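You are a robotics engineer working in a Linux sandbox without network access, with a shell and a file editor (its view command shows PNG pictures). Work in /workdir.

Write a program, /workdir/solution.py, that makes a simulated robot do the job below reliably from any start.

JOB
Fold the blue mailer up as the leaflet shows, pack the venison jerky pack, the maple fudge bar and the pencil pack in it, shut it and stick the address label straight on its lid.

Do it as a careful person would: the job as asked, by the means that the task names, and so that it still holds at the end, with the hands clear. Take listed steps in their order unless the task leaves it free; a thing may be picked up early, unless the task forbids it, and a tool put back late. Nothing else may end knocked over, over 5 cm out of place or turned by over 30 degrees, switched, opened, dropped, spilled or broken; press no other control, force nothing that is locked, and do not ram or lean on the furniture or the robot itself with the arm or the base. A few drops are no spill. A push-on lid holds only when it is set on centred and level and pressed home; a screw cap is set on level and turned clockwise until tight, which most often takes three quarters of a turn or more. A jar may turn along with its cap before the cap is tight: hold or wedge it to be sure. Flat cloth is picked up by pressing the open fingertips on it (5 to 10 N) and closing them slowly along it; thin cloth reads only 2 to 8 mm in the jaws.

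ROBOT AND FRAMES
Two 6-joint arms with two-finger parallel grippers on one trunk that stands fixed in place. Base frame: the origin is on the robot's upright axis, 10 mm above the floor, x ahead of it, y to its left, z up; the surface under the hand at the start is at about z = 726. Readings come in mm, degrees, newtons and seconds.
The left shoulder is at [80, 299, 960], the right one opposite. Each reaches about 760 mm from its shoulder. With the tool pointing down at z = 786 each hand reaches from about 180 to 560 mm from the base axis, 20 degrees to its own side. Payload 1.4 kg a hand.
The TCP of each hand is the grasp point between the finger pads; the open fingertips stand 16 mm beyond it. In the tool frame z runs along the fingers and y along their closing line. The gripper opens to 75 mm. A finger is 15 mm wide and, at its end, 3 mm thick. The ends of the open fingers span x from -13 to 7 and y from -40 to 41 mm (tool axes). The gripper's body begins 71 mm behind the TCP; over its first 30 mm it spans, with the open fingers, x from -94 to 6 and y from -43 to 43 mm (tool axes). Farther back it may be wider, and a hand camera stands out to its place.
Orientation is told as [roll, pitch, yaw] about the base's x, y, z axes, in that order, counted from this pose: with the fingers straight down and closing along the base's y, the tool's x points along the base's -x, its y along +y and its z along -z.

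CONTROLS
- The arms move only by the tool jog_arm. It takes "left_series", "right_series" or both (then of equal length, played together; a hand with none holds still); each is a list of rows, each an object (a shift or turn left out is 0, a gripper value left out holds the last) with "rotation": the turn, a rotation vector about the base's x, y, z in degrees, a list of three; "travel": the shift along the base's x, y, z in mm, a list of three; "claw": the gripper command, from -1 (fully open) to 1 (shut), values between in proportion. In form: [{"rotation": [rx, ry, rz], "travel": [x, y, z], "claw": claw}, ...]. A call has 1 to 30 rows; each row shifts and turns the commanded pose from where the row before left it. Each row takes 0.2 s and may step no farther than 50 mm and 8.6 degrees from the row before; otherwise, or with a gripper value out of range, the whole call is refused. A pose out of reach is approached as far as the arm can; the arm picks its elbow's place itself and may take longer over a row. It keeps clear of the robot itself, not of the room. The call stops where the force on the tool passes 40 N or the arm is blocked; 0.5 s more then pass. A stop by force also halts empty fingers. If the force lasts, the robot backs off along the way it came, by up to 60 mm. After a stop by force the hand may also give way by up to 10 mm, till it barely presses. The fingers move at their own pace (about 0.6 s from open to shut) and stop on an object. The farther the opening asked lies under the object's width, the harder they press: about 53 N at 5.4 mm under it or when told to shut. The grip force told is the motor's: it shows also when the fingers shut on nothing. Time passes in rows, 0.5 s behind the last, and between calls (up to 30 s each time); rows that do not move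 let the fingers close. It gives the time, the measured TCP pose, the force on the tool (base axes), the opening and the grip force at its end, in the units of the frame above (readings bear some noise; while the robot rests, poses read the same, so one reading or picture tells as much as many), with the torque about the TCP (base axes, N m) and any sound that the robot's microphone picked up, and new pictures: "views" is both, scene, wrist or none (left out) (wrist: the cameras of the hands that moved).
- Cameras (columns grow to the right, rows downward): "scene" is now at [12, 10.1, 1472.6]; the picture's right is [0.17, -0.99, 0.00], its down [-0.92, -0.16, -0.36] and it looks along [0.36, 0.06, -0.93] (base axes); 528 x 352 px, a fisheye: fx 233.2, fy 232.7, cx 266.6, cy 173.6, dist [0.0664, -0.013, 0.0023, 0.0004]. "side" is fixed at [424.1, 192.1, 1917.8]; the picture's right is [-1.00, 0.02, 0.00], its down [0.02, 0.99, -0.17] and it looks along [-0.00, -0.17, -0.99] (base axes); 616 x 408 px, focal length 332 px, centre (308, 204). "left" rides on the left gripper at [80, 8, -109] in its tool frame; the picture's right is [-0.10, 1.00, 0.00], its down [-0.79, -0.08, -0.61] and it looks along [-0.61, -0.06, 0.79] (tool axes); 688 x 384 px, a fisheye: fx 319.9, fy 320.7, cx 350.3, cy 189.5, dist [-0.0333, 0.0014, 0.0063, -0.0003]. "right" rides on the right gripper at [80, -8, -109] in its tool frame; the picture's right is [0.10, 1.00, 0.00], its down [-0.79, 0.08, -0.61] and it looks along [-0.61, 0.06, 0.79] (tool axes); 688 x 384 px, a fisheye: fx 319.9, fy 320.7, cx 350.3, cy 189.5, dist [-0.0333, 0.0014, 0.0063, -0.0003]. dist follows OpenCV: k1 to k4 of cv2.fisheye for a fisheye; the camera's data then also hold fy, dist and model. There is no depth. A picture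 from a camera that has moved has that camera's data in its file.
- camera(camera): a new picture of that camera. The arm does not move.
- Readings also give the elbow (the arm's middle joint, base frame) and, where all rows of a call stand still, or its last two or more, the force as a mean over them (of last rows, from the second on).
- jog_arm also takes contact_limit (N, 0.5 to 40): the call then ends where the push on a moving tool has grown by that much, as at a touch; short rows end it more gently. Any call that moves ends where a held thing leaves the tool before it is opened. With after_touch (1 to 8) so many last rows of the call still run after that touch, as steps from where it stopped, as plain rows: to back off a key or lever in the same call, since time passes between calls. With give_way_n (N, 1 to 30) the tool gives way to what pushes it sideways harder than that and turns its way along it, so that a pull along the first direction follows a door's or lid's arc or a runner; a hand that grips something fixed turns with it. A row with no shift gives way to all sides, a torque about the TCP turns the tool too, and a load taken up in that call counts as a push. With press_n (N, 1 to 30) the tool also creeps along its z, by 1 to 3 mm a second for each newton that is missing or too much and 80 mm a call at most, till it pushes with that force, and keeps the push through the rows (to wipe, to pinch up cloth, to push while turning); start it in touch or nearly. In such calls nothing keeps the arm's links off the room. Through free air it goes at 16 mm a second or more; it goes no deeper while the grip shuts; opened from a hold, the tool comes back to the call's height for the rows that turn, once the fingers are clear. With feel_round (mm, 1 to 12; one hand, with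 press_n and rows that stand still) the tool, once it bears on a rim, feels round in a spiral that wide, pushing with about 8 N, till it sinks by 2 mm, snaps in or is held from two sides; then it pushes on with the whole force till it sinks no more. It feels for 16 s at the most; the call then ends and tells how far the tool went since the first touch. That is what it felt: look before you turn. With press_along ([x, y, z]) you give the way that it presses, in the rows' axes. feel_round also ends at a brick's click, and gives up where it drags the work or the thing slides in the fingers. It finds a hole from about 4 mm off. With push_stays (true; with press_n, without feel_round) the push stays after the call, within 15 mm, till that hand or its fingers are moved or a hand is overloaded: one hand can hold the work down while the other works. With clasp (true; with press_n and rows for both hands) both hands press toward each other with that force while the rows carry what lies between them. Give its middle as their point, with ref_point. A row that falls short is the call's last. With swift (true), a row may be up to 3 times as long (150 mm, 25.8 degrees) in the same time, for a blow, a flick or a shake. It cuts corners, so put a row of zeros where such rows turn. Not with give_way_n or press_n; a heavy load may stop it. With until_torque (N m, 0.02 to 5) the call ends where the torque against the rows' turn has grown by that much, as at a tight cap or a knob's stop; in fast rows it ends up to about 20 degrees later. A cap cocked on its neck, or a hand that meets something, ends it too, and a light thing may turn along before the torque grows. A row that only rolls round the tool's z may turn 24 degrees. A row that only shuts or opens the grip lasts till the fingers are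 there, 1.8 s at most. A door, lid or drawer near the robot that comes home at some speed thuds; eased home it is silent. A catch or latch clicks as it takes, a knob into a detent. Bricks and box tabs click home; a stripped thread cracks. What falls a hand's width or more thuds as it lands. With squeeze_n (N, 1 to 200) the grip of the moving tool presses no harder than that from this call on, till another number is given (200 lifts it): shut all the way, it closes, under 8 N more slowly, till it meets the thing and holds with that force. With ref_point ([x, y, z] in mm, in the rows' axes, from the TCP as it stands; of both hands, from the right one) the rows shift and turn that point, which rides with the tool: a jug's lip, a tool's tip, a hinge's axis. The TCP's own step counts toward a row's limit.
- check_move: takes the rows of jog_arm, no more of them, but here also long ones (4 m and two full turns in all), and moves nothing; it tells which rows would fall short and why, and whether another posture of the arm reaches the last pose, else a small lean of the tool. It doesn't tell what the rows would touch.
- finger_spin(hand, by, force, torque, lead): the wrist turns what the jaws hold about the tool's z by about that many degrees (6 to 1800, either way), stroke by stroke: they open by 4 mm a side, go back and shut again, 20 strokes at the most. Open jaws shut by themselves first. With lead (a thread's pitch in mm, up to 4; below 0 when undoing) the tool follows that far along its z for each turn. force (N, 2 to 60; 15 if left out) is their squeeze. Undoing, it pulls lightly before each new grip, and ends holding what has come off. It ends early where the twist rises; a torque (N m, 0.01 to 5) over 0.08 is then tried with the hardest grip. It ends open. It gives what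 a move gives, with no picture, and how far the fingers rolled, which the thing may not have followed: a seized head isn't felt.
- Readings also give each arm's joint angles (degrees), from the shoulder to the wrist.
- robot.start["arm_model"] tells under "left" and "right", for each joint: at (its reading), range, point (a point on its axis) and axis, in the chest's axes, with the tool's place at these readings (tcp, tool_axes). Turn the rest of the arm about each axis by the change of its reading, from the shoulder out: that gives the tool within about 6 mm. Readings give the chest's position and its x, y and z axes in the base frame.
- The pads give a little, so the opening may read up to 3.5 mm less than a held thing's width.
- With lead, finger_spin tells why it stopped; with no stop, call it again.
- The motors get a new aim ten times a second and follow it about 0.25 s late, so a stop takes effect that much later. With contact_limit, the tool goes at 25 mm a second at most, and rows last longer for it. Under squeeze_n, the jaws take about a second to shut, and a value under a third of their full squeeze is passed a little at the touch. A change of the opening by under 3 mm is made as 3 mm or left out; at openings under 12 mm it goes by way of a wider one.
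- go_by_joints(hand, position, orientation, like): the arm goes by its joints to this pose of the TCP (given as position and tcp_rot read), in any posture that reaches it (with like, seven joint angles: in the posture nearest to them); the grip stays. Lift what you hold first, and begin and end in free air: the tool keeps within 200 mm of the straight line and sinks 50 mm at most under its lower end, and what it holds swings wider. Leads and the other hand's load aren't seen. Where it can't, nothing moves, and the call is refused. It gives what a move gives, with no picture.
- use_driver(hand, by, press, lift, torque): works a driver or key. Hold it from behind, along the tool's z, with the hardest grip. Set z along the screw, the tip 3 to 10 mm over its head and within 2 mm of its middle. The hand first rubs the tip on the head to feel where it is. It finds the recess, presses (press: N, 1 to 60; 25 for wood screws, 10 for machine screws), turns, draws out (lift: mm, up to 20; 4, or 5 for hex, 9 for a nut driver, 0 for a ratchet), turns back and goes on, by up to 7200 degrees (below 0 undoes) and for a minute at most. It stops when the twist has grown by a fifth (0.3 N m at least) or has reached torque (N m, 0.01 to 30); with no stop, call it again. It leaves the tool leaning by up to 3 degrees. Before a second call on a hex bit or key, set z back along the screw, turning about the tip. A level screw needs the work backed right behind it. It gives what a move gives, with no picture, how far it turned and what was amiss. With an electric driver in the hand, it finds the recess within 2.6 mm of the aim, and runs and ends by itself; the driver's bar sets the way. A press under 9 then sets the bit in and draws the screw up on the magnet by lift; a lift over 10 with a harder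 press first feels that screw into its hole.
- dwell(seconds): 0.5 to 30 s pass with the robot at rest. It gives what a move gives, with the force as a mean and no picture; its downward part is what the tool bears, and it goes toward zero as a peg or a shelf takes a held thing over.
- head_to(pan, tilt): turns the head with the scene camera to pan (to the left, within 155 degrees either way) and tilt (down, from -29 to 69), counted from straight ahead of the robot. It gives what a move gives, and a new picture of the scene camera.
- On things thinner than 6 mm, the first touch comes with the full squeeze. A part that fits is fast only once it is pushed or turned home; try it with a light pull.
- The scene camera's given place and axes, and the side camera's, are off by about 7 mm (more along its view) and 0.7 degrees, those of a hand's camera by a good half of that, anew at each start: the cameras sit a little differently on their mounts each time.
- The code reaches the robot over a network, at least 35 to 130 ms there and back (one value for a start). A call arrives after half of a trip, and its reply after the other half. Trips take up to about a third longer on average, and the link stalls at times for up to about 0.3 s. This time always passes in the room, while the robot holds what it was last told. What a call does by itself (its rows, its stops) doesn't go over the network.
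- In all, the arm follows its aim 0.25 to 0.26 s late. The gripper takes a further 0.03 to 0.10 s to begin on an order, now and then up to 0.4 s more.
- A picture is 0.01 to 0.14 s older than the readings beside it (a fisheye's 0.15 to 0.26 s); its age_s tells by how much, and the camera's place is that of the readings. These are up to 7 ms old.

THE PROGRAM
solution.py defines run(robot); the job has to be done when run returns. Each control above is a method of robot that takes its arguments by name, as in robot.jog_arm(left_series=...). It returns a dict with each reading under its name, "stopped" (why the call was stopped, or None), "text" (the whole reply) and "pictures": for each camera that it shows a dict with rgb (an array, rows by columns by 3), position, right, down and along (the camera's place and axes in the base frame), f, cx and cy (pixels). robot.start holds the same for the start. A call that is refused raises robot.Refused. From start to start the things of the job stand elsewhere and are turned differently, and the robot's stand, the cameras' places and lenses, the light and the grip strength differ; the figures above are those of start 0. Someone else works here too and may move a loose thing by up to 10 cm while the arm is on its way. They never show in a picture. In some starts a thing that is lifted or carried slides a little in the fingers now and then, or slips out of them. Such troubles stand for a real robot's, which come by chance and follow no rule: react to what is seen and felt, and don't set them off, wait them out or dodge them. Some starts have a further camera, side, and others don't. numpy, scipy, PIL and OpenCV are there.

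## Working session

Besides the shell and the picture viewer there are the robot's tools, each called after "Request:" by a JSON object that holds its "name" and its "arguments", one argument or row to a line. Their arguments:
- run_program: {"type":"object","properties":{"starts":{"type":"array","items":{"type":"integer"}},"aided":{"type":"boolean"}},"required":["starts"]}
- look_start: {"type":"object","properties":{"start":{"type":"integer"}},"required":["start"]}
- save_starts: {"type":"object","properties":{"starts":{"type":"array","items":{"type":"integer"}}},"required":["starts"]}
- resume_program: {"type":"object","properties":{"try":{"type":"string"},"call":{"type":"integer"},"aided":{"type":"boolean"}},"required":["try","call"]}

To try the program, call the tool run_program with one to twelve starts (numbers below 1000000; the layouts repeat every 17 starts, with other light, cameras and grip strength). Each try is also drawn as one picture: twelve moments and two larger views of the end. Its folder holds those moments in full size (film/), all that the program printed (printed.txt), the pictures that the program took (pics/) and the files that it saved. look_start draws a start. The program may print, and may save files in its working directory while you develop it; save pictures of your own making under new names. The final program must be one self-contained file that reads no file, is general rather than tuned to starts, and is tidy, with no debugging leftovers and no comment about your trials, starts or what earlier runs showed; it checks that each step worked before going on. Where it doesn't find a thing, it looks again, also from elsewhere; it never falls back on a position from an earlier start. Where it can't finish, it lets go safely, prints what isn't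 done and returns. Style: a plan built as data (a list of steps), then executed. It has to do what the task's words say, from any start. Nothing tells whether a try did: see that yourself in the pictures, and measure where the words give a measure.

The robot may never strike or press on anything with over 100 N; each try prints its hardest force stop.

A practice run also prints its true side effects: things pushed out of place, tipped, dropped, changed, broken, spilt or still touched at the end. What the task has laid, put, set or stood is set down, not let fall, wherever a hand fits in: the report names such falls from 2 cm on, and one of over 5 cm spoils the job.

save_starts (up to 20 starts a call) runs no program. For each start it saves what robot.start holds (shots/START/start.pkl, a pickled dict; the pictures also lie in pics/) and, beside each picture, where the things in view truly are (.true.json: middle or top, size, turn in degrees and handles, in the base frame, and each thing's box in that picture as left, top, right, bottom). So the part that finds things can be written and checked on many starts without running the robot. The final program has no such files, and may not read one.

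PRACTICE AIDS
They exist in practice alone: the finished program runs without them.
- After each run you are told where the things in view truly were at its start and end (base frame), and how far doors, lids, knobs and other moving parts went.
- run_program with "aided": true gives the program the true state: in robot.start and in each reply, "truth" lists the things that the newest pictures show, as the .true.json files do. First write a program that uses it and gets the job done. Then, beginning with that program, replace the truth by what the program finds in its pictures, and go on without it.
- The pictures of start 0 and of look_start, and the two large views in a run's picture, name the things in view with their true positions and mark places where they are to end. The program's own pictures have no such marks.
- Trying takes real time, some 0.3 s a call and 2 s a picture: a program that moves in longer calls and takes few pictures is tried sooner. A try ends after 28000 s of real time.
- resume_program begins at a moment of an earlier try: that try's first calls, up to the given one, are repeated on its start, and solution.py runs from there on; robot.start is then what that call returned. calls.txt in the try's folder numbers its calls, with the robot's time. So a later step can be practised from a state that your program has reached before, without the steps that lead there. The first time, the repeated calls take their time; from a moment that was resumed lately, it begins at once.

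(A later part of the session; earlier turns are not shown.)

```bash
cd /workdir; cat src/a_geom.py src/c_move.py
```

```text
"""Fold the blue mailer, pack it, shut it and stick the address label on its lid.

Lengths are in mm, angles in degrees, forces in N.  Work on the mailer is written
in its own frame: u to the right, v toward the lid, z up from the table.
"""
import itertools
import re
from collections import namedtuple
from functools import lru_cache, partial

import cv2
import numpy as np
from scipy.ndimage import map_coordinates
from scipy.optimize import least_squares, minimize
from scipy.spatial import cKDTree
from scipy.spatial.distance import cdist
from scipy.spatial.transform import Rotation

LEFT, HEAD, RIGHT = -1, 0, 1
SIDES = (LEFT, RIGHT)
NAME = {LEFT: "left", HEAD: "scene", RIGHT: "right"}
RAD = np.pi / 180


class Trouble(Exception):
    """A step did not have the effect that it should."""


# ---------------------------------------------------------------- geometry

def rot_x(a):
    c, s = np.cos(a * RAD), np.sin(a * RAD)
    return np.array([[1, 0, 0], [0, c, -s], [0, s, c]])


def rot_y(a):
    c, s = np.cos(a * RAD), np.sin(a * RAD)
    return np.array([[c, 0, s], [0, 1, 0], [-s, 0, c]])


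def rot_z(a):
    c, s = np.cos(a * RAD), np.sin(a * RAD)
    return np.array([[c, -s, 0], [s, c, 0], [0, 0, 1]])


def from_rotvec(vector):
    return cv2.Rodrigues(np.asarray(vector, float) * RAD)[0]


def to_rotvec(matrix):
    return Rotation.from_matrix(matrix).as_rotvec(degrees=True)


def norm(vectors):
    return np.linalg.norm(vectors, axis=-1)


def unit(vectors):
    return vectors / (norm(vectors)[..., None] + 1e-9)


def wrap(angle, period=360):
    return (angle + period / 2) % period - period / 2


def lattice(low, high, pitch):
    """Points that fill a box, its faces included."""
    return np.array(list(itertools.product(
        *[np.linspace(a, b, int(np.ceil((b - a) / pitch)) + 1) for a, b in zip(low, high)])))


def climb(merit, start, steps, tolerance):
    """The nearby point at which the merit is highest."""
    simplex = np.vstack([start, start + np.diag(steps)])
    options = {"initial_simplex": simplex, "xatol": tolerance, "fatol": np.inf, "maxfev": 150}
    return minimize(lambda point: -merit(point), start, method="Nelder-Mead", options=options).x


def turns(axes, points):
    """Twists (6 x n) of turning by one degree about each axis through its point."""
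    axes = np.atleast_2d(axes)
    return RAD * np.hstack([axes, np.cross(points, axes)]).T


def shifts(axes):
    """Twists (6 x n) of shifting by one mm along each axis."""
    return np.hstack([np.zeros_like(axes), axes]).T


class Frame:
    """An upright frame: its origin in the base frame and its turn about z."""

    def __init__(self, origin, yaw):
        self.origin, self.yaw, self.axes = np.array(origin, float), yaw, rot_z(yaw)

    def to_base(self, points):
        return self.origin + np.asarray(points, float) @ self.axes.T

    def to_local(self, points):
        return (points - self.origin) @ self.axes


# ---------------------------------------------------------------- the arms

TOOL_DOWN = np.diag([-1.0, 1, -1])
TIP = np.array([0, 0, 16.0])
WRIST = np.array([-44, 0, -166.3])
JOINT_RANGE = np.array([[-148, 173], [-88, 118], [20, 175], [-88, 88], [2, 178], [-118, 118]])
MID_POSTURE = np.array([0, 20, 100, 60, 90, 0.0])
SERVO_LAG = np.array([0.08, 0.18, 0.2, 0.28, 0.32, 0.3])
SERVO_STIFFNESS = np.array([380, 380, 380, 21, 20, 18.0])  # N m / rad
LINK_MASS = np.array([1.4, 1.0, 0.47, 0.4, 0.7])
PLATE = np.array([[-200, -420, 840], [165, 420, 895]])  # corners of the plate that bears the arms
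Posture = namedtuple("Posture", "tcp rot points axes")


def shoulder(side):
    return np.array([60.0, -300 * side, 960])


def forward(side, q):
    trunk = rot_z(side * q[0])
    upper = trunk @ rot_y(q[1])
    fore = upper @ rot_y(q[2] - 90)
    wrist = fore @ rot_y(q[3] - 90)
    hand = wrist @ rot_x(side * (90 - q[4]))
    rot = hand @ rot_z(-side * q[5]) @ TOOL_DOWN
    points = np.cumsum([shoulder(side), 20 * trunk[:, 0], 264 * upper[:, 2],
                        fore @ [245, 0, 60], -74 * wrist[:, 2], np.zeros(3)], axis=0)
    axes = np.array([side * trunk[:, 2], *[trunk[:, 1]] * 3, -side * wrist[:, 0], -side * hand[:, 2]])
    return Posture(points[5] - rot @ WRIST, rot, points, axes)


def inverse(side, tcp, rot):
    """Joint angles for a tool pose, and by about how many mm it stays within reach."""
    wrist = tcp + rot @ WRIST - shoulder(side)
    azimuth = np.arctan2(wrist[1], wrist[0]) / RAD
    m = rot_z(-azimuth) @ rot @ TOOL_DOWN
    pitch = np.arctan2(m[0, 2], m[2, 2])
    out = np.hypot(wrist[0], wrist[1]) - 20 + 74 * np.sin(pitch)
    up = wrist[2] + 74 * np.cos(pitch)
    upper, fore = 264, np.hypot(245, 60)
    cosine = (out ** 2 + up ** 2 - upper ** 2 - fore ** 2) / (2 * upper * fore)
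    bend = np.arccos(np.clip(cosine, -1, 1))
    lift = np.arctan2(out, up) - np.arctan2(fore * np.sin(bend), upper + fore * np.cos(bend))
    elbow = bend + np.arctan2(60, 245)
    q = np.array([side * azimuth, lift / RAD, elbow / RAD, (pitch - lift - elbow) / RAD + 180,
                  90 + side * np.arcsin(np.clip(m[1, 2], -1, 1)) / RAD,
                  -side * np.arctan2(m[1, 0], m[1, 1]) / RAD])
    margin = min((q - JOINT_RANGE[:, 0]).min(), (JOINT_RANGE[:, 1] - q).min())
    return q, min(2 * margin, upper + fore - 1 - np.hypot(out, up))


def jacobian(posture):
    """Shift and turn of the tool per degree of each joint."""
    return np.vstack([RAD * np.cross(posture.axes, posture.tcp - posture.points).T, posture.axes.T])


def push_torques(posture, point, force):
    return np.cross(posture.axes, point - posture.points) @ force / 1000


def joint_loads(posture, force):
    """Torques on the joints from the arm's weight and from pushing with the fingertips."""
    p = posture.points
    centres = np.vstack([(p[1:4] + p[2:5]) / 2, p[5] + np.outer([35, 85], posture.rot[:, 2])])
    loads = -push_torques(posture, posture.tcp, force)
    for j in range(1, 6):
        lever = LINK_MASS[j - 1:] @ (centres[j - 1:] - p[j])
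        loads[j] += 9.81e-3 * (lever[0] * posture.axes[j, 1] - lever[1] * posture.axes[j, 0])
    return loads


@lru_cache(None)
def hand_balls(opening):
    """Balls (x, y, z, radius) in the tool frame that together cover the hand."""
    balls = [(82, 0, -125, 24), (45, 0, -125, 14), (20, 0, -125, 14), (-44, 0, -135, 44), (-44, 0, -175, 50)]
    for y in SIDES:
        for rise in (5, 18, 32, 47, 62, 77):
            half = np.interp(rise, [0, 16, 41, 86], [1, 2, 5.5, 12.5])
            balls += [(x, y * (opening / 2 + half), 16 - rise, 7 + half / 2)
                      for x in np.linspace(-1, -rise, 1 + rise // 15)]
        balls += [(x, y * reach, -90, 20) for x in (-12, -44, -76) for reach in (15, max(28, opening / 2 + 8))]
    return np.array(balls)


def arm_balls(posture, opening):
    balls = hand_balls(round(opening)).copy()
    balls[:, :3] = posture.tcp + balls[:, :3] @ posture.rot.T
    p = posture.points
    links = np.vstack([np.linspace(p[j], p[j + 1], 7) for j in (1, 2, 3)])
    return np.vstack([balls, np.c_[links, np.full(len(links), 52)]])


def hold_rot(turn=0.0, front=0.0, right=0.0):
    """Tool axes in a work frame: the camera looks from the front at no turn, and
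    the wrist leans to the front and to the right by the given angles."""
    return rot_x(front) @ rot_y(right) @ rot_z(turn + 90) @ TOOL_DOWN


# ---------------------------------------------------------------- the mailer

CARD = 2.4
Panel = namedtuple("Panel", "parent pivot axis outline cut")


def mailer_panels():
    """The blank's panels.  An outline runs anticlockwise; 'c' marks its cut edges."""
    def across(*half):
        return [*half, *[(-u, v) for u, v in reversed(half)]]

    middle = {
        "base": (None, (0, 0), (0, 0), across((98.2, -59), (98.2, 59)), "...."),
        "front": ("base", (0, -59), (-1, 0), across((96, -131.5), (96, -59)), "...c"),
        "back": ("base", (0, 59), (1, 0), across((96, 59), (96, 132)), "...."),
        "lid": ("back", (0, 132), (1, 0), across((88, 132), (88, 246.5)), "...."),
        "tuck": ("lid", (0, 246.5), (1, 0), across((82.3, 246.5), (82.3, 291), (77.5, 305), (63, 311.7)), "ccccccc."),
    }
    paired = {
        "front ear": ("front", 95, [(95, -129.4), (124, -128.3), (150, -114), (150, -60.4), (95, -60.4)], "cccc."),
        "back ear": ("back", 95, [(95, 60.4), (150, 60.4), (150, 114), (124, 128.3), (95, 129.4)], "cccc."),
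        "wing": ("lid", 87, [(87, 134), (97, 136), (110, 141.5), (122, 149.5), (138, 166), (151, 184),
                             (151, 218), (87, 239.7)], "ccccccc."),
        "outer": ("base", 98.2, [(98.2, -60.4), (171.2, -60.4), (171.2, 60.4), (98.2, 60.4)], "c.c."),
        "ridge": ("outer", 171.2, [(171.2, -60.4), (178, -56), (178, 56), (171.2, 60.4)], "c.c."),
        "inner": ("ridge", 178, [(178, -56), (248.3, -53.5), (248.3, 53.5), (178, 56)], "ccc."),
    }
    panels = {name: Panel(parent, np.array([*pivot, 0.0]), np.array([*axis, 0.0]), np.array(outline), cut)
              for name, (parent, pivot, axis, outline, cut) in middle.items()}
    for side, (name, (parent, u, outline, cut)) in itertools.product(SIDES, paired.items()):
        if side == LEFT:
            outline, cut = [(-a, b) for a, b in reversed(outline)], cut[-2::-1] + cut[-1]
        panels[name, side] = Panel((parent, side) if parent in paired else parent, np.array([side * u, 0.0, 0]),
                                   np.array([0.0, -side, 0]), np.array(outline), cut)
    return panels


PANELS = mailer_panels()
PARTS = list(PANELS)


def edge_samples():
    """Points along all panel edges: panel number, place, outward normal, whether cut."""
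    rows = []
    for number, (name, panel) in enumerate(PANELS.items()):
        for a, b, kind in zip(panel.outline, np.roll(panel.outline, -1, axis=0), panel.cut):
            length, (du, dv) = norm(b - a), unit(b - a)
            for s in np.linspace(3.5, length - 3.5, int(length / 5.5)) if length > 10 else ():
                u, v = a + s * np.array([du, dv])
                notch = name == "front" and abs(u) < 13
                tab = abs(u) > 247 and 19 < abs(v) < 45
                if not (notch or tab):
                    rows.append((number, u, v, 0, dv, -du, 0, kind == "c"))
    rows = np.array(rows)
    return rows[:, 0].astype(int), rows[:, 1:4], rows[:, 4:7], rows[:, 7] > 0


EDGE_PANEL, EDGE_POINT, EDGE_NORMAL, EDGE_CUT = edge_samples()


def panel_poses(frame, angles):
    """For each panel the turn and shift that take the flat blank's points to the base frame."""
    rots, offsets = [frame.axes], [frame.origin + [0, 0, CARD / 2]]
    for name, angle in zip(PARTS[1:], angles):
        panel = PANELS[name]
        parent = PARTS.index(panel.parent)
        fold = from_rotvec(panel.axis * angle)
        rots.append(rots[parent] @ fold)
        offsets.append(offsets[parent] + rots[parent] @ (panel.pivot - fold @ panel.pivot))
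    return np.array(rots), np.array(offsets)


def card_points(rots, offsets):
    """Points spread over all panels."""
    points = []
    for panel, rot, offset in zip(PANELS.values(), rots, offsets):
        low, high = panel.outline.min(0), panel.outline.max(0)
        points.append(offset + lattice(low, high, 14) @ rot[:, :2].T)
    return np.vstack(points)


def card_depth(eye, rays, rots, offsets):
    """How far each ray goes till it meets a panel; infinite where it meets none."""
    depth = np.full(len(rays), np.inf)
    for panel, rot, offset in zip(PANELS.values(), rots, offsets):
        start, way = (eye - offset) @ rot, rays @ rot
        along = -start[2] / (way[:, 2] + 1e-12)
        hit = start[:2] + along[:, None] * way[:, :2]
        sides = np.roll(panel.outline, -1, axis=0) - panel.outline
        outward = sides[:, ::-1] * [1, -1]
        inside = (hit @ outward.T <= (panel.outline * outward).sum(1)).all(1) & (along > 0)
        depth = np.where(inside, np.minimum(depth, along), depth)
    return depth



# ---------------------------------------------------------------- motion

NO_PUSH = np.zeros(3)
OPEN = 75

# Where a point of the tool is to go, and how hard it is to push there.  What is left out stays.
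Aim = namedtuple("Aim", "side at rot jaws point push pace rows", defaults=(None, None, None, None, None, 30, 1))
Row = namedtuple("Row", "reading push jaws point")


def down(force):
    return np.array([0, 0, -force])


class Arm:
    """What one arm was last asked to do, and the commands that make it do so."""

    def __init__(self, side, reply):
        self.side = side
        self.jaws = reply[NAME[side] + "_grip_width"]
        self.read(reply)
        self.wanted = Row(self.reading, NO_PUSH, self.jaws, TIP)
        self.lead = np.zeros(6)
        self.sent = self.pose

    def read(self, reply):
        self.pose = read_pose(reply, self.side)
        self.reading = inverse(self.side, *self.pose)[0]
        self.opening = reply[NAME[self.side] + "_grip_width"]
        self.force = np.array(reply[NAME[self.side] + "_ft_force"])
        self.torque = np.array(reply[NAME[self.side] + "_ft_torque"])

    def give_in(self):
        """After a stop the robot holds the pose that it reads."""
        self.wanted = self.wanted._replace(reading=self.reading, push=NO_PUSH)
        self.sent, self.lead = self.pose, np.zeros(6)

    def command(self, row):
        """The pose to command so that the soft joints come to the row's pose with its push."""
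        arm = forward(self.side, row.reading)
        torques = push_torques(arm, arm.tcp + arm.rot @ row.point, row.push)
        self.lead = np.clip(self.lead + (row.reading - self.wanted.reading) / 2, -SERVO_LAG, SERVO_LAG)
        return forward(self.side, row.reading + self.lead + torques / SERVO_STIFFNESS / RAD)[:2]

    def step(self, row):
        """One row of jog_arm toward the given one, and whether it gets there."""
        tcp, rot = self.command(row)
        travel, rotation = tcp - self.sent[0], to_rotvec(rot @ self.sent[1].T)
        excess = max(1, norm(travel) / 49, norm(rotation) / 8.4)
        travel, rotation = travel / excess, rotation / excess
        self.sent, self.wanted = (self.sent[0] + travel, from_rotvec(rotation) @ self.sent[1]), row
        step = {"travel": travel.tolist(), "rotation": rotation.tolist()}
        if row.jaws != self.jaws:
            self.jaws, step["claw"] = row.jaws, float(np.clip(1 - 2 * row.jaws / OPEN, -1, 1))
        return step, excess == 1


class Rig:
    """Both arms and the cameras, moved in true coordinates."""

    def __init__(self, robot):
        self.robot = robot
        self.arms = {side: Arm(side, robot.start) for side in SIDES}
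        mounts = {}
        for side, arm in self.arms.items():
            eye, axes = given_pose(robot.start["pictures"][NAME[side]])
            mounts[side] = (eye - arm.pose[0]) @ arm.pose[1], arm.pose[1].T @ axes
        self.belief = Belief(mounts)
        self.casts = dict.fromkeys(NAME, 1.0)
        self.clutter = np.zeros((1, 3))
        self.clicks = 0
        self.random = np.random.default_rng(0)

    def call(self, control, **arguments):
        try:
            reply = getattr(self.robot, control)(**arguments)
        except self.robot.Refused as refusal:
            raise Trouble(f"{control} was refused: {refusal}")
        if "left_position" in reply:
            for arm in self.arms.values():
                arm.read(reply)
        self.clicks += str(reply.get("heard")).count("click")
        return reply

    def posture(self, side):
        arm = self.arms[side]
        return forward(side, self.belief.from_reading(side, arm.reading, arm.wanted.push))

    def balls(self, side):
        return arm_balls(self.posture(side), self.arms[side].opening)

    def place_of(self, side, frame=None):
        arm = self.posture(side)
        return (frame or self.belief.frame).to_local(arm.tcp + arm.rot @ self.arms[side].wanted.point)

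    def picture(self, side):
        picture = self.call("camera", camera=NAME[side])["pictures"][NAME[side]]
        arm = self.arms.get(side)
        view = View(side, picture, arm and arm.reading, arm and arm.wanted.push, self.casts[side])
        self.belief.place(view)
        view.mask_robot(np.vstack([self.balls(LEFT), self.balls(RIGHT)]))
        return view

    def play(self, rows, **options):
        """Send rows (each a dict by side); returns whether a touch ended them early."""
        rows = list(rows)
        while rows:
            series, numbers, done = {side: [] for row in rows for side in row}, [], 0
            while done < len(rows) and len(numbers) < 30:
                steps = {side: self.arms[side].step(rows[done].get(side, self.arms[side].wanted)) for side in series}
                for side in series:
                    series[side].append(steps[side][0])
                numbers.append(done)
                done += all(arrived for _, arrived in steps.values())
            reply = self.call("jog_arm", **{NAME[side] + "_series": series[side] for side in series}, **options)
            if reply["stopped"] or "out of reach" in reply["text"]:
                for side in series:
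                    self.arms[side].give_in()
                    self.arms[side].jaws = None
                let_go = re.search(r"stopped in row (\d+).*held thing left", reply["text"])
                if let_go:
                    done = numbers[min(int(let_go[1]), len(numbers)) - 1]
                elif reply["stopped"] and "contact_limit" in options:
                    return True
                else:
                    raise Trouble(reply["stopped"] or "a pose was out of reach")
            rows = rows[done:]
        return False

    def resolve(self, aim, last, frame):
        """An aim's start and end in the base frame, each as place of the point, axes and push."""
        point = last.point if aim.point is None else np.array(aim.point, float)
        arm = forward(aim.side, self.belief.from_reading(aim.side, last.reading, last.push))
        start = arm.tcp + arm.rot @ point, arm.rot, last.push
        end = (start[0] if aim.at is None else frame.to_base(aim.at),
               start[1] if aim.rot is None else frame.axes @ aim.rot,
               start[2] if aim.push is None else frame.axes @ aim.push)
        return start, end, last._replace(point=point, jaws=last.jaws if aim.jaws is None else aim.jaws)

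    def rows_for(self, steps, frame):
        """Rows for straight moves through the steps, and the least margin of the joints."""
        last = {side: arm.wanted for side, arm in self.arms.items()}
        rows, margins = [], []
        for step in steps:
            aims = [step] if isinstance(step, Aim) else step
            legs = [(aim, *self.resolve(aim, last[aim.side], frame)) for aim in aims]
            count = int(np.ceil(max(
                max(aim.rows, norm(b[0] - a[0]) / aim.pace, norm(to_rotvec(b[1] @ a[1].T)) / 6, norm(b[2] - a[2]) / 9)
                for aim, a, b, _ in legs) - 0.02))
            for share in np.arange(1, count + 1) / count:
                for aim, a, b, row in legs:
                    rot = from_rotvec(share * to_rotvec(b[1] @ a[1].T)) @ a[1]
                    place, push = a[0] + share * (b[0] - a[0]), a[2] + share * (b[2] - a[2])
                    joints, margin = inverse(aim.side, place - rot @ row.point, rot)
                    last[aim.side] = row._replace(reading=self.belief.to_reading(aim.side, joints, push), push=push)
                    margins.append(margin)
                rows.append({aim.side: last[aim.side] for aim in aims})
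        return rows, min(margins)

    def move(self, *steps, frame=None, **options):
        """Go straight through the steps; a step is an aim, or a list of aims for both hands."""
        rows, margin = self.rows_for(steps, frame or self.belief.frame)
        if margin < -1:
            raise Trouble("a move would leave the arm's reach")
        return self.play(rows, **options)

    def clearance_test(self, side, opening):
        """A function that tells how far the arm stays from everything at given joint angles."""
        things = cKDTree(np.vstack([card_points(*self.belief.poses()), self.clutter]))
        others = self.balls(-side)

        def clearance(joints):
            balls = arm_balls(forward(side, joints), opening)
            other_arm = (cdist(balls[:, :3], others[:, :3]) - others[:, 3] - balls[:, 3:]).min() - 10
            return min(gap(balls, things), (balls[:, 2] - balls[:, 3]).min() - self.belief.table, other_arm)

        return clearance

    def route(self, side, goal, opening, room):
        """Joint angles, row by row, of a way that keeps `room` from everything."""
        clearance = self.clearance_test(side, opening)
        limits = JOINT_RANGE.T + [[4], [-4]]
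        corners = np.linspace(self.belief.from_reading(side, self.arms[side].wanted.reading, NO_PUSH), goal, 4)
        at_start, at_goal = clearance(corners[0]), clearance(goal)
        best = None
        for attempt in range(300):
            trial = corners.copy()
            if attempt:
                which = (slice(1, 2), slice(2, 3), slice(1, 3))[attempt % 3]
                trial[which] = np.clip(trial[which] + self.random.normal(0, self.random.uniform(3, 22), 6), *limits)
            way = np.vstack([joint_steps(side, a, b) for a, b in zip(trial, trial[1:])])
            gone = np.cumsum(abs(np.diff(way, axis=0, prepend=trial[:1])).max(1))
            needed = np.minimum(room, np.minimum(at_start + gone, at_goal + gone[-1] - gone) - 4)
            lack = np.maximum(needed - [clearance(joints) for joints in way], 0)
            cost = 4 * lack.sum() + 0.5 * gone[-1]
            if best is None or cost < best[0]:
                best, corners = (cost, way, lack.max()), trial
            if best[2] < 2 + attempt / 30:
                return best[1]
        raise Trouble("there is no free way for the arm")

    def travel(self, *aims, frame=None, room=25):
        """Take hands through free air to their aims, one after the other."""
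        for aim in aims:
            arm = self.arms[aim.side]
            _, (place, rot, _), row = self.resolve(aim, arm.wanted, frame or self.belief.frame)
            goal, margin = inverse(aim.side, place - rot @ row.point, rot)
            if margin < -1:
                raise Trouble("a pose is out of reach")
            way = self.route(aim.side, goal, max(row.jaws, arm.opening), room)
            readings = [self.belief.to_reading(aim.side, joints, NO_PUSH) for joints in [*way, goal, goal]]
            self.play({aim.side: row._replace(reading=reading, push=NO_PUSH)} for reading in readings)


def joint_steps(side, start, end):
    """Joint angles after start, up to end, about a brisk row apart."""
    poses = [forward(side, joints) for joints in np.linspace(start, end, 4)]
    rows = max(max(norm(b.tcp - a.tcp) / 40, norm(cv2.Rodrigues(b.rot @ a.rot.T)[0].T)[0] / (7.5 * RAD))
               for a, b in zip(poses, poses[1:]))
    return np.linspace(start, end, int(3 * rows) + 2)[1:]


def gap(balls, things):
    """How far an arm's balls stay from the things and from the plate that bears the arms."""
    centres = balls[:, :3]
    plate = norm(centres - np.clip(centres, *PLATE)) - 12
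    plate[-21:-16] = np.inf  # the shoulder stands on it
    return (np.minimum(things.query(centres, distance_upper_bound=120)[0], plate) - balls[:, 3]).min()
```

```bash
cd /workdir; cat src/b_see.py
```

```text
# ---------------------------------------------------------------- pictures

MAP_PITCH = 4.0
MAP = np.dstack(np.meshgrid(np.arange(100, 900, MAP_PITCH), np.arange(-720, 720, MAP_PITCH), 0, indexing="ij"))


def grown(mask, pixels):
    """The mask grown by so many pixels, or shrunk where that is negative."""
    kernel = cv2.getStructuringElement(cv2.MORPH_ELLIPSE, (2 * abs(pixels) + 1,) * 2)
    return (cv2.dilate if pixels > 0 else cv2.erode)(np.uint8(mask), kernel) > 0


class View:
    """One picture, with the camera's place as far as it is known."""

    def __init__(self, side, picture, reading=None, push=None, cast=1.0):
        self.side, self.picture, self.reading, self.push = side, picture, reading, push
        gains = np.array([cast, 1, 1 / cast])
        self.rgb = cv2.GaussianBlur(np.float32(np.minimum(picture["rgb"] * gains, 255 * gains.min())), (0, 0), 0.6)
        red, blue = self.rgb[..., 0], self.rgb[..., 2]
        self.contrast = blue - red
        self.blueness = self.contrast / (blue + red + 20)
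        self.focal = np.array([picture["f"], picture.get("fy", picture["f"])])
        self.centre = np.array([picture["cx"], picture["cy"]])
        self.lens = np.r_[picture["dist"][::-1], 1]
        self.wobble = np.zeros(6)
        self.eye, self.axes = given_pose(picture)

    def project(self, points):
        local = (points - self.eye) @ self.axes
        radius = norm(local[..., :2]) + 1e-9
        angle = np.minimum(np.arctan2(radius, local[..., 2]), 1.6)
        return self.centre + self.focal * local[..., :2] * (angle * np.polyval(self.lens, angle ** 2) / radius)[..., None]

    def rays(self, pixels):
        flat = (pixels - self.centre) / self.focal
        table = np.linspace(0, 1.6, 200)
        angle = np.interp(norm(flat), table * np.polyval(self.lens, table ** 2), table)[..., None]
        return np.concatenate([unit(flat) * np.sin(angle), np.cos(angle)], axis=-1) @ self.axes.T

    def on_level(self, pixels, z):
        rays = self.rays(pixels)
        return self.eye + rays * (z - self.eye[2]) / np.minimum(rays[..., 2:], -1e-3)

    def sample(self, image, pixels):
        return map_coordinates(image, [pixels[..., 1], pixels[..., 0]], order=1, mode="nearest")

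    def mask_robot(self, balls):
        """Mark the pixels that show the room and not the robot, and of those the card's."""
        rows, columns = self.contrast.shape
        pixels = np.dstack(np.meshgrid(np.arange(1.5, columns, 4), np.arange(1.5, rows, 4)))
        rays = self.rays(pixels)
        centres = balls[:, :3] - self.eye
        far = norm(centres) > balls[:, 3] + 30
        cones = np.sqrt(1 - (balls[far, 3] / norm(centres[far])) ** 2)
        clear = (rays @ unit(centres[far]).T < cones).all(-1) & (norm(pixels - self.centre) < columns / 2)
        if self.eye[2] > PLATE[0, 2]:
            clear &= self.on_level(pixels, PLATE[0, 2] + 35 * (self.side == HEAD))[..., 0] > PLATE[1, 0]
        self.clear = np.kron(cv2.erode(np.uint8(clear), np.ones((3, 3))), np.ones((4, 4))) > 0
        _, patches, stats, _ = cv2.connectedComponentsWithStats(np.uint8(self.blueness > 0.19))
        areas = np.r_[0, stats[1:, cv2.CC_STAT_AREA]]
        self.card = (areas > areas.max() / 12)[patches] & self.clear

    def shows(self, points):
        pixels = self.project(points)
        framed = ((pixels > 5) & (pixels < np.array(self.clear.shape[::-1]) - 6)).all(-1)
        return framed & (self.sample(np.uint8(self.clear), pixels) > 0)

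    def colour_cast(self):
        """The gain of red over blue that gives the card its usual colour."""
        blue = self.blueness[self.card]
        return float(np.exp(np.arctanh(np.median(blue)) - np.arctanh(0.33))) if len(blue) > 2000 else 1.0

    def from_above(self, image, z):
        """The image as a map of the level z, and where the map is valid."""
        points = MAP + [0, 0, z]
        return cv2.remap(image, np.float32(self.project(points)), None, cv2.INTER_LINEAR), self.shows(points)

    def outline_mask(self, rots, offsets):
        mask = np.zeros(self.contrast.shape, np.uint8)
        for panel, rot, offset in zip(PANELS.values(), rots, offsets):
            corners = self.project(offset + panel.outline @ rot[:, :2].T)
            cv2.fillPoly(mask, [np.int32(corners * 16)], 1, shift=4)
        return mask > 0

    def match_edges(self, rots, offsets, reach):
        """Look up to `reach` pixels across each visible card edge for where the blue ends.

        Returns the samples' numbers, their places, the pixels gained per mm of their
        shift, and the pixels to the edge found (NaN where there is none).
        """
        rot = rots[EDGE_PANEL]
        middle = offsets[EDGE_PANEL] + np.einsum("nij,nj->ni", rot, EDGE_POINT)
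        outward = np.einsum("nij,nj->ni", rot, EDGE_NORMAL)
        sight = unit(middle - self.eye)
        facing = -(sight * rot[:, :, 2]).sum(1)
        across = unit(np.cross(sight, np.cross(rot[:, :, 2], outward))) * np.sign(facing)[:, None]
        face = rot[:, :, 2] * np.sign(facing)[:, None]
        points = middle + CARD / 2 * np.where(EDGE_CUT[:, None], face, across)
        pixels = self.project(points)
        slope = np.stack([self.project(points + step) - pixels for step in np.eye(3)], axis=-1)
        along = np.einsum("nij,nj->ni", slope, np.cross(rot[:, :, 2], outward))
        normal = unit(along[:, ::-1] * [1, -1])
        normal *= np.sign(np.einsum("ni,nij,nj->n", normal, slope, across))[:, None]
        gain = np.einsum("ni,nij->nj", normal, slope)
        scale = norm(gain)

        def depth_at(pixels_out):
            return card_depth(self.eye, unit(middle + across * (pixels_out / scale)[:, None] - self.eye), rots, offsets)

        rim = -CARD * scale * (face * across).sum(1) * EDGE_CUT
        free = np.isinf(depth_at(0.5 * scale)) & np.isinf(depth_at(CARD * scale + 2))
        on_card = ~free & (rim > 0.9) & (depth_at(0 * scale) > norm(middle - self.eye) - 4)
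        backed = np.isfinite(depth_at(-np.maximum(rim, 0) / 2 - 3))
        index = np.flatnonzero((free | on_card) & backed & self.shows(points))

        steps = np.arange(-reach - 3, reach + 3.1, 0.5)
        line = pixels[index, None] + steps[:, None] * normal[index, None]
        blueness = self.sample(self.blueness, line)
        fall = -np.gradient(self.sample(self.contrast, line), axis=1)
        before, peak, after = fall[:, 5:-7], fall[:, 6:-6], fall[:, 7:-5]
        inner, outer = blueness[:, 1:-11], np.minimum(blueness[:, 8:-4], blueness[:, 10:-2])
        limit = np.where(free[index, None], 0.3 * inner, inner - 0.12)
        valid = (inner > 0.17) & (outer < limit) & (peak > 1.5) & (peak >= before) & (peak > after)
        places = steps[6:-6] + 0.25 * (before - after) / np.minimum(before - 2 * peak + after, -1e-3)
        places += np.where(free, 0, np.hypot(rim / 2, 0.9) - rim / 2)[index, None]
        best = np.where(valid, abs(places), np.inf).argmin(1)
        found = np.where(valid.any(1), places[np.arange(len(index)), best], np.nan)
        return index, points[index], gain[index], found


def given_pose(picture):
    axes = Rotation.from_matrix(np.array([picture["right"], picture["down"], picture["along"]]).T)
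    return np.array(picture["position"], float), axes.as_matrix()


# ---------------------------------------------------------------- what is where

class Belief:
    """A Kalman filter over the errors of arms and cameras and the state of the mailer.

    Each camera has 28 entries: the 21 errors of its arm (see error_terms), the shift
    and turn of its mount and the bias of its edges.  They are followed by the
    mailer's x, y, z and yaw and by the angles of its creases.
    """
    CAMERA = 28
    POSE = 3 * CAMERA
    CREASES = POSE + 4
    SIZE = CREASES + len(PARTS) - 1
    WOBBLE = np.array([0.8, 0.8, 0.8, 0.18, 0.18, 0.18])

    def __init__(self, mounts):
        self.mounts = mounts
        self.mean = np.r_[np.zeros(self.POSE), 360, 0, 735, -90, np.zeros(len(PARTS) - 1)]
        hand = np.r_[0.4, 0.4, 0.7, 3.5, 1.2, 2.5, 0.01, 0.02, 0.06, 0.15, 0.3, 0.2, 0.01, 0.01, 0.01, 0.08, 0.08, 0.08,
                     4, 4, 3, 3, 3, 6, 0.5, 0.5, 0.5, 0.2]
        head = np.r_[np.ones(21), 6, 6, 12, 0.7, 0.7, 0.7, 0.2]
        spread = np.diag(np.r_[hand, head, hand, 30, 30, 30, 5, np.full(len(PARTS) - 1, 0.05)])
        for side in SIDES:
            first = self.CAMERA * (side + 1)
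            self.mean[first + 6:first + 18] = 0, 0.04, 0.11, 0.22, 0.1, 0.1, 0, 0, 0, 0.08, 0.07, 0.05
            spread[first + 18:first + 21, first:first + 6] = -jacobian(forward(side, MID_POSTURE))[:3] * hand[:6]
        self.cov = spread @ spread.T

    @property
    def frame(self):
        return Frame(self.mean[self.POSE:self.POSE + 3], self.mean[self.POSE + 3])

    @property
    def table(self):
        return self.mean[self.POSE + 2]

    def slot(self, part):
        return self.CREASES + PARTS.index(part) - 1

    def angle(self, part):
        return self.mean[self.slot(part)]

    def poses(self):
        return panel_poses(self.frame, self.mean[self.CREASES:])

    def assume(self, slot, value, doubt):
        self.mean[slot] = value
        self.cov[slot, :] = self.cov[:, slot] = 0
        self.cov[slot, slot] = doubt ** 2

    def expect(self, part, angle, doubt):
        self.assume(self.slot(part), angle, doubt)

    def expect_at(self, frame, doubt=8.0):
        for k, value, scale in ((0, frame.origin[0], 1), (1, frame.origin[1], 1), (3, frame.yaw, 0.4)):
            self.assume(self.POSE + k, value, doubt * scale)

    def loosen(self, place, angle):
        self.expect_at(self.frame, place)
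        for part in PARTS[1:]:
            self.expect(part, self.angle(part), angle if abs(self.angle(part)) > 3 else 0.5)

    def fix_errors(self):
        for slot in [*range(self.POSE), self.POSE + 2]:
            self.assume(slot, self.mean[slot], 1e-3)

    def errors(self, side):
        return self.mean[self.CAMERA * (side + 1):][:self.CAMERA]

    def error_terms(self, side, joints, push):
        """How much each joint is ahead of its reading per unit of each error: per joint
        an offset, a bend under load and a play, and then a shift of the whole hand."""
        arm = forward(side, joints)
        loads = joint_loads(arm, push)
        shift = np.linalg.pinv(jacobian(arm))[:, :3]
        shift /= max(1, abs(shift @ self.errors(side)[18:21]).max() / 8.6)
        return np.hstack([np.eye(6), np.diag(loads), np.diag(np.tanh(loads / 0.05)), shift])

    def to_reading(self, side, joints, push):
        return joints - self.error_terms(side, joints, push) @ self.errors(side)[:21]

    def from_reading(self, side, reading, push):
        joints = reading
        for _ in range(6):
            joints = joints + reading - self.to_reading(side, joints, push)
        return joints

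    def place(self, view):
        """Put the view's camera where it is believed to be; returns its twist per entry."""
        own, twists = self.errors(view.side), np.zeros((6, self.CAMERA))
        if view.side == HEAD:
            eye, axes = given_pose(view.picture)
        else:
            joints = self.from_reading(view.side, view.reading, view.push)
            arm = forward(view.side, joints)
            eye, axes = arm.tcp + arm.rot @ self.mounts[view.side][0], arm.rot @ self.mounts[view.side][1]
            twists[:, :21] = turns(arm.axes, arm.points) @ self.error_terms(view.side, joints, view.push)
        mount = own[21:27] + view.wobble
        view.eye, view.axes = eye + axes @ mount[:3], axes @ from_rotvec(mount[3:])
        twists[:, 21:27] = np.hstack([shifts(axes.T), turns(axes.T, view.eye)])
        return twists

    def search(self, view, yaws):
        """Put the mailer where its outline covers the blue of the picture best; returns how well."""
        score = np.float32(np.where(view.card, 1, -1) * view.clear)
        score = cv2.copyMakeBorder(score, *[80] * 4, cv2.BORDER_CONSTANT)
        frame = self.frame
        for turns_tried in (yaws, np.arange(-12, 13, 3), np.arange(-3, 4)):
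            found = []
            for yaw in frame.yaw + np.array(turns_tried):
                mask = np.uint8(view.outline_mask(*panel_poses(Frame(frame.origin, yaw), self.mean[self.CREASES:])))
                x, y, width, height = cv2.boundingRect(mask)
                match = cv2.matchTemplate(score, np.float32(mask[y:y + height, x:x + width]), cv2.TM_CCORR)
                _, best, _, corner = cv2.minMaxLoc(match)
                found.append((best / mask.sum(), yaw, np.subtract(corner, (x + 80, y + 80))))
            share, yaw, shift = max(found, key=lambda entry: entry[0])
            frame = Frame(view.on_level(view.project(frame.origin) + shift, self.table), wrap(yaw + 90) - 90)
        self.expect_at(frame, 15)
        return share

    def agreement(self, views):
        """The share of the blue and of the mailer's outline that lie on each other."""
        poses = self.poses()
        masks = [(view.outline_mask(*poses) & view.clear, view.card) for view in views]
        return (sum((a & b).sum() for a, b in masks) + 500) / (sum((a | b).sum() for a, b in masks) + 500)

    def scan(self, views, part, angles):
        """Set a crease to the angle that the pictures bear out best."""
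        expected, scores = self.angle(part), []
        for angle in angles:
            self.mean[self.slot(part)] = angle
            found = np.concatenate([view.match_edges(*self.poses(), 3)[3] for view in views])
            edges = np.nansum(1.3 - (found / 4) ** 2) - 0.3 * len(found)
            scores.append(edges + 1000 * self.agreement(views) - 0.05 * abs(angle - expected))
        self.expect(part, angles[np.argmax(scores)], 4)

    def panel_twists(self, rots, offsets):
        twists = np.zeros((len(PARTS), 6, self.SIZE - self.POSE))
        twists[0, :, :4] = np.hstack([shifts(np.eye(3)), turns([0, 0, 1.0], offsets[0])])
        for k, panel in enumerate(PANELS.values()):
            if panel.parent:
                twists[k] = twists[PARTS.index(panel.parent)]
                twists[k, :, 3 + k] = turns(rots[k] @ panel.axis, offsets[k] + rots[k] @ panel.pivot)[:, 0]
        return twists

    def update(self, views, reach=16.0):
        """Fit the state to the card's edges in the views; returns the share of edges that fit."""
        prior = np.r_[self.mean, np.zeros(6 * len(views))]
        firmness = np.diag(np.r_[np.zeros(self.SIZE), np.tile(self.WOBBLE ** -2, len(views))])
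        firmness[:self.SIZE, :self.SIZE] = np.linalg.inv(self.cov)
        state = np.concatenate([self.mean] + [view.wobble for view in views])
        for pixels in np.r_[reach, np.geomspace(reach, 2.5, int(2.5 * np.log(reach / 2.5)) + 2), 2.5]:
            rots, offsets = self.poses()
            panel_twists = self.panel_twists(rots, offsets)
            normal, pull = firmness.copy(), firmness @ (prior - state)
            fits = []
            for number, view in enumerate(views):
                camera_twists = self.place(view)
                index, points, gain, found = view.match_edges(
                    rots, offsets, max(2, pixels / 3) if view.side == HEAD else pixels)
                miss = found - self.errors(view.side)[27]
                noise = np.hypot(0.4, 0.5 * norm(gain))
                fits.append(abs(miss) < 2.5 * noise)
                wrench = np.hstack([np.cross(points, gain), gain])
                first = self.CAMERA * (view.side + 1)
                slopes = np.zeros((len(index), len(state)))
                slopes[:, first:first + self.CAMERA] = -wrench @ camera_twists
                slopes[:, first + 27] = 1
                slopes[:, self.POSE:self.SIZE] = np.einsum("ni,nij->nj", wrench, panel_twists[EDGE_PANEL[index]])
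                slopes[:, self.SIZE + 6 * number:][:, :6] = slopes[:, first + 21:first + 27]
                spread = np.maximum(noise, pixels / (12 if view.side == HEAD else 4))
                weight = np.nan_to_num(0.3 / (spread ** 2 + miss ** 2 / 2))
                normal += slopes.T @ (slopes * weight[:, None])
                pull += slopes.T @ (weight * np.nan_to_num(miss))
            state += np.linalg.solve(normal, pull)
            self.mean = state[:self.SIZE].copy()
            for view, wobble in zip(views, state[self.SIZE:].reshape(-1, 6)):
                view.wobble = wobble.copy()
        self.cov = np.linalg.inv(normal)[:self.SIZE, :self.SIZE]
        for view in views:
            self.place(view)
        fits = np.concatenate(fits)
        return fits.sum() / max(len(fits), 30)

    def try_update(self, views, reach, least):
        """Update, but only if at least that share of the edges then fits."""
        before = self.mean.copy(), self.cov
        fitted = self.update(views, reach) >= least
        if not fitted:
            self.mean, self.cov = before
        return fitted


def read_pose(reply, side):
    rot = Rotation.from_euler("xyz", reply[NAME[side] + "_tcp_rot"], degrees=True).as_matrix() @ TOOL_DOWN
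    return np.array(reply[NAME[side] + "_position"], float), rot
```

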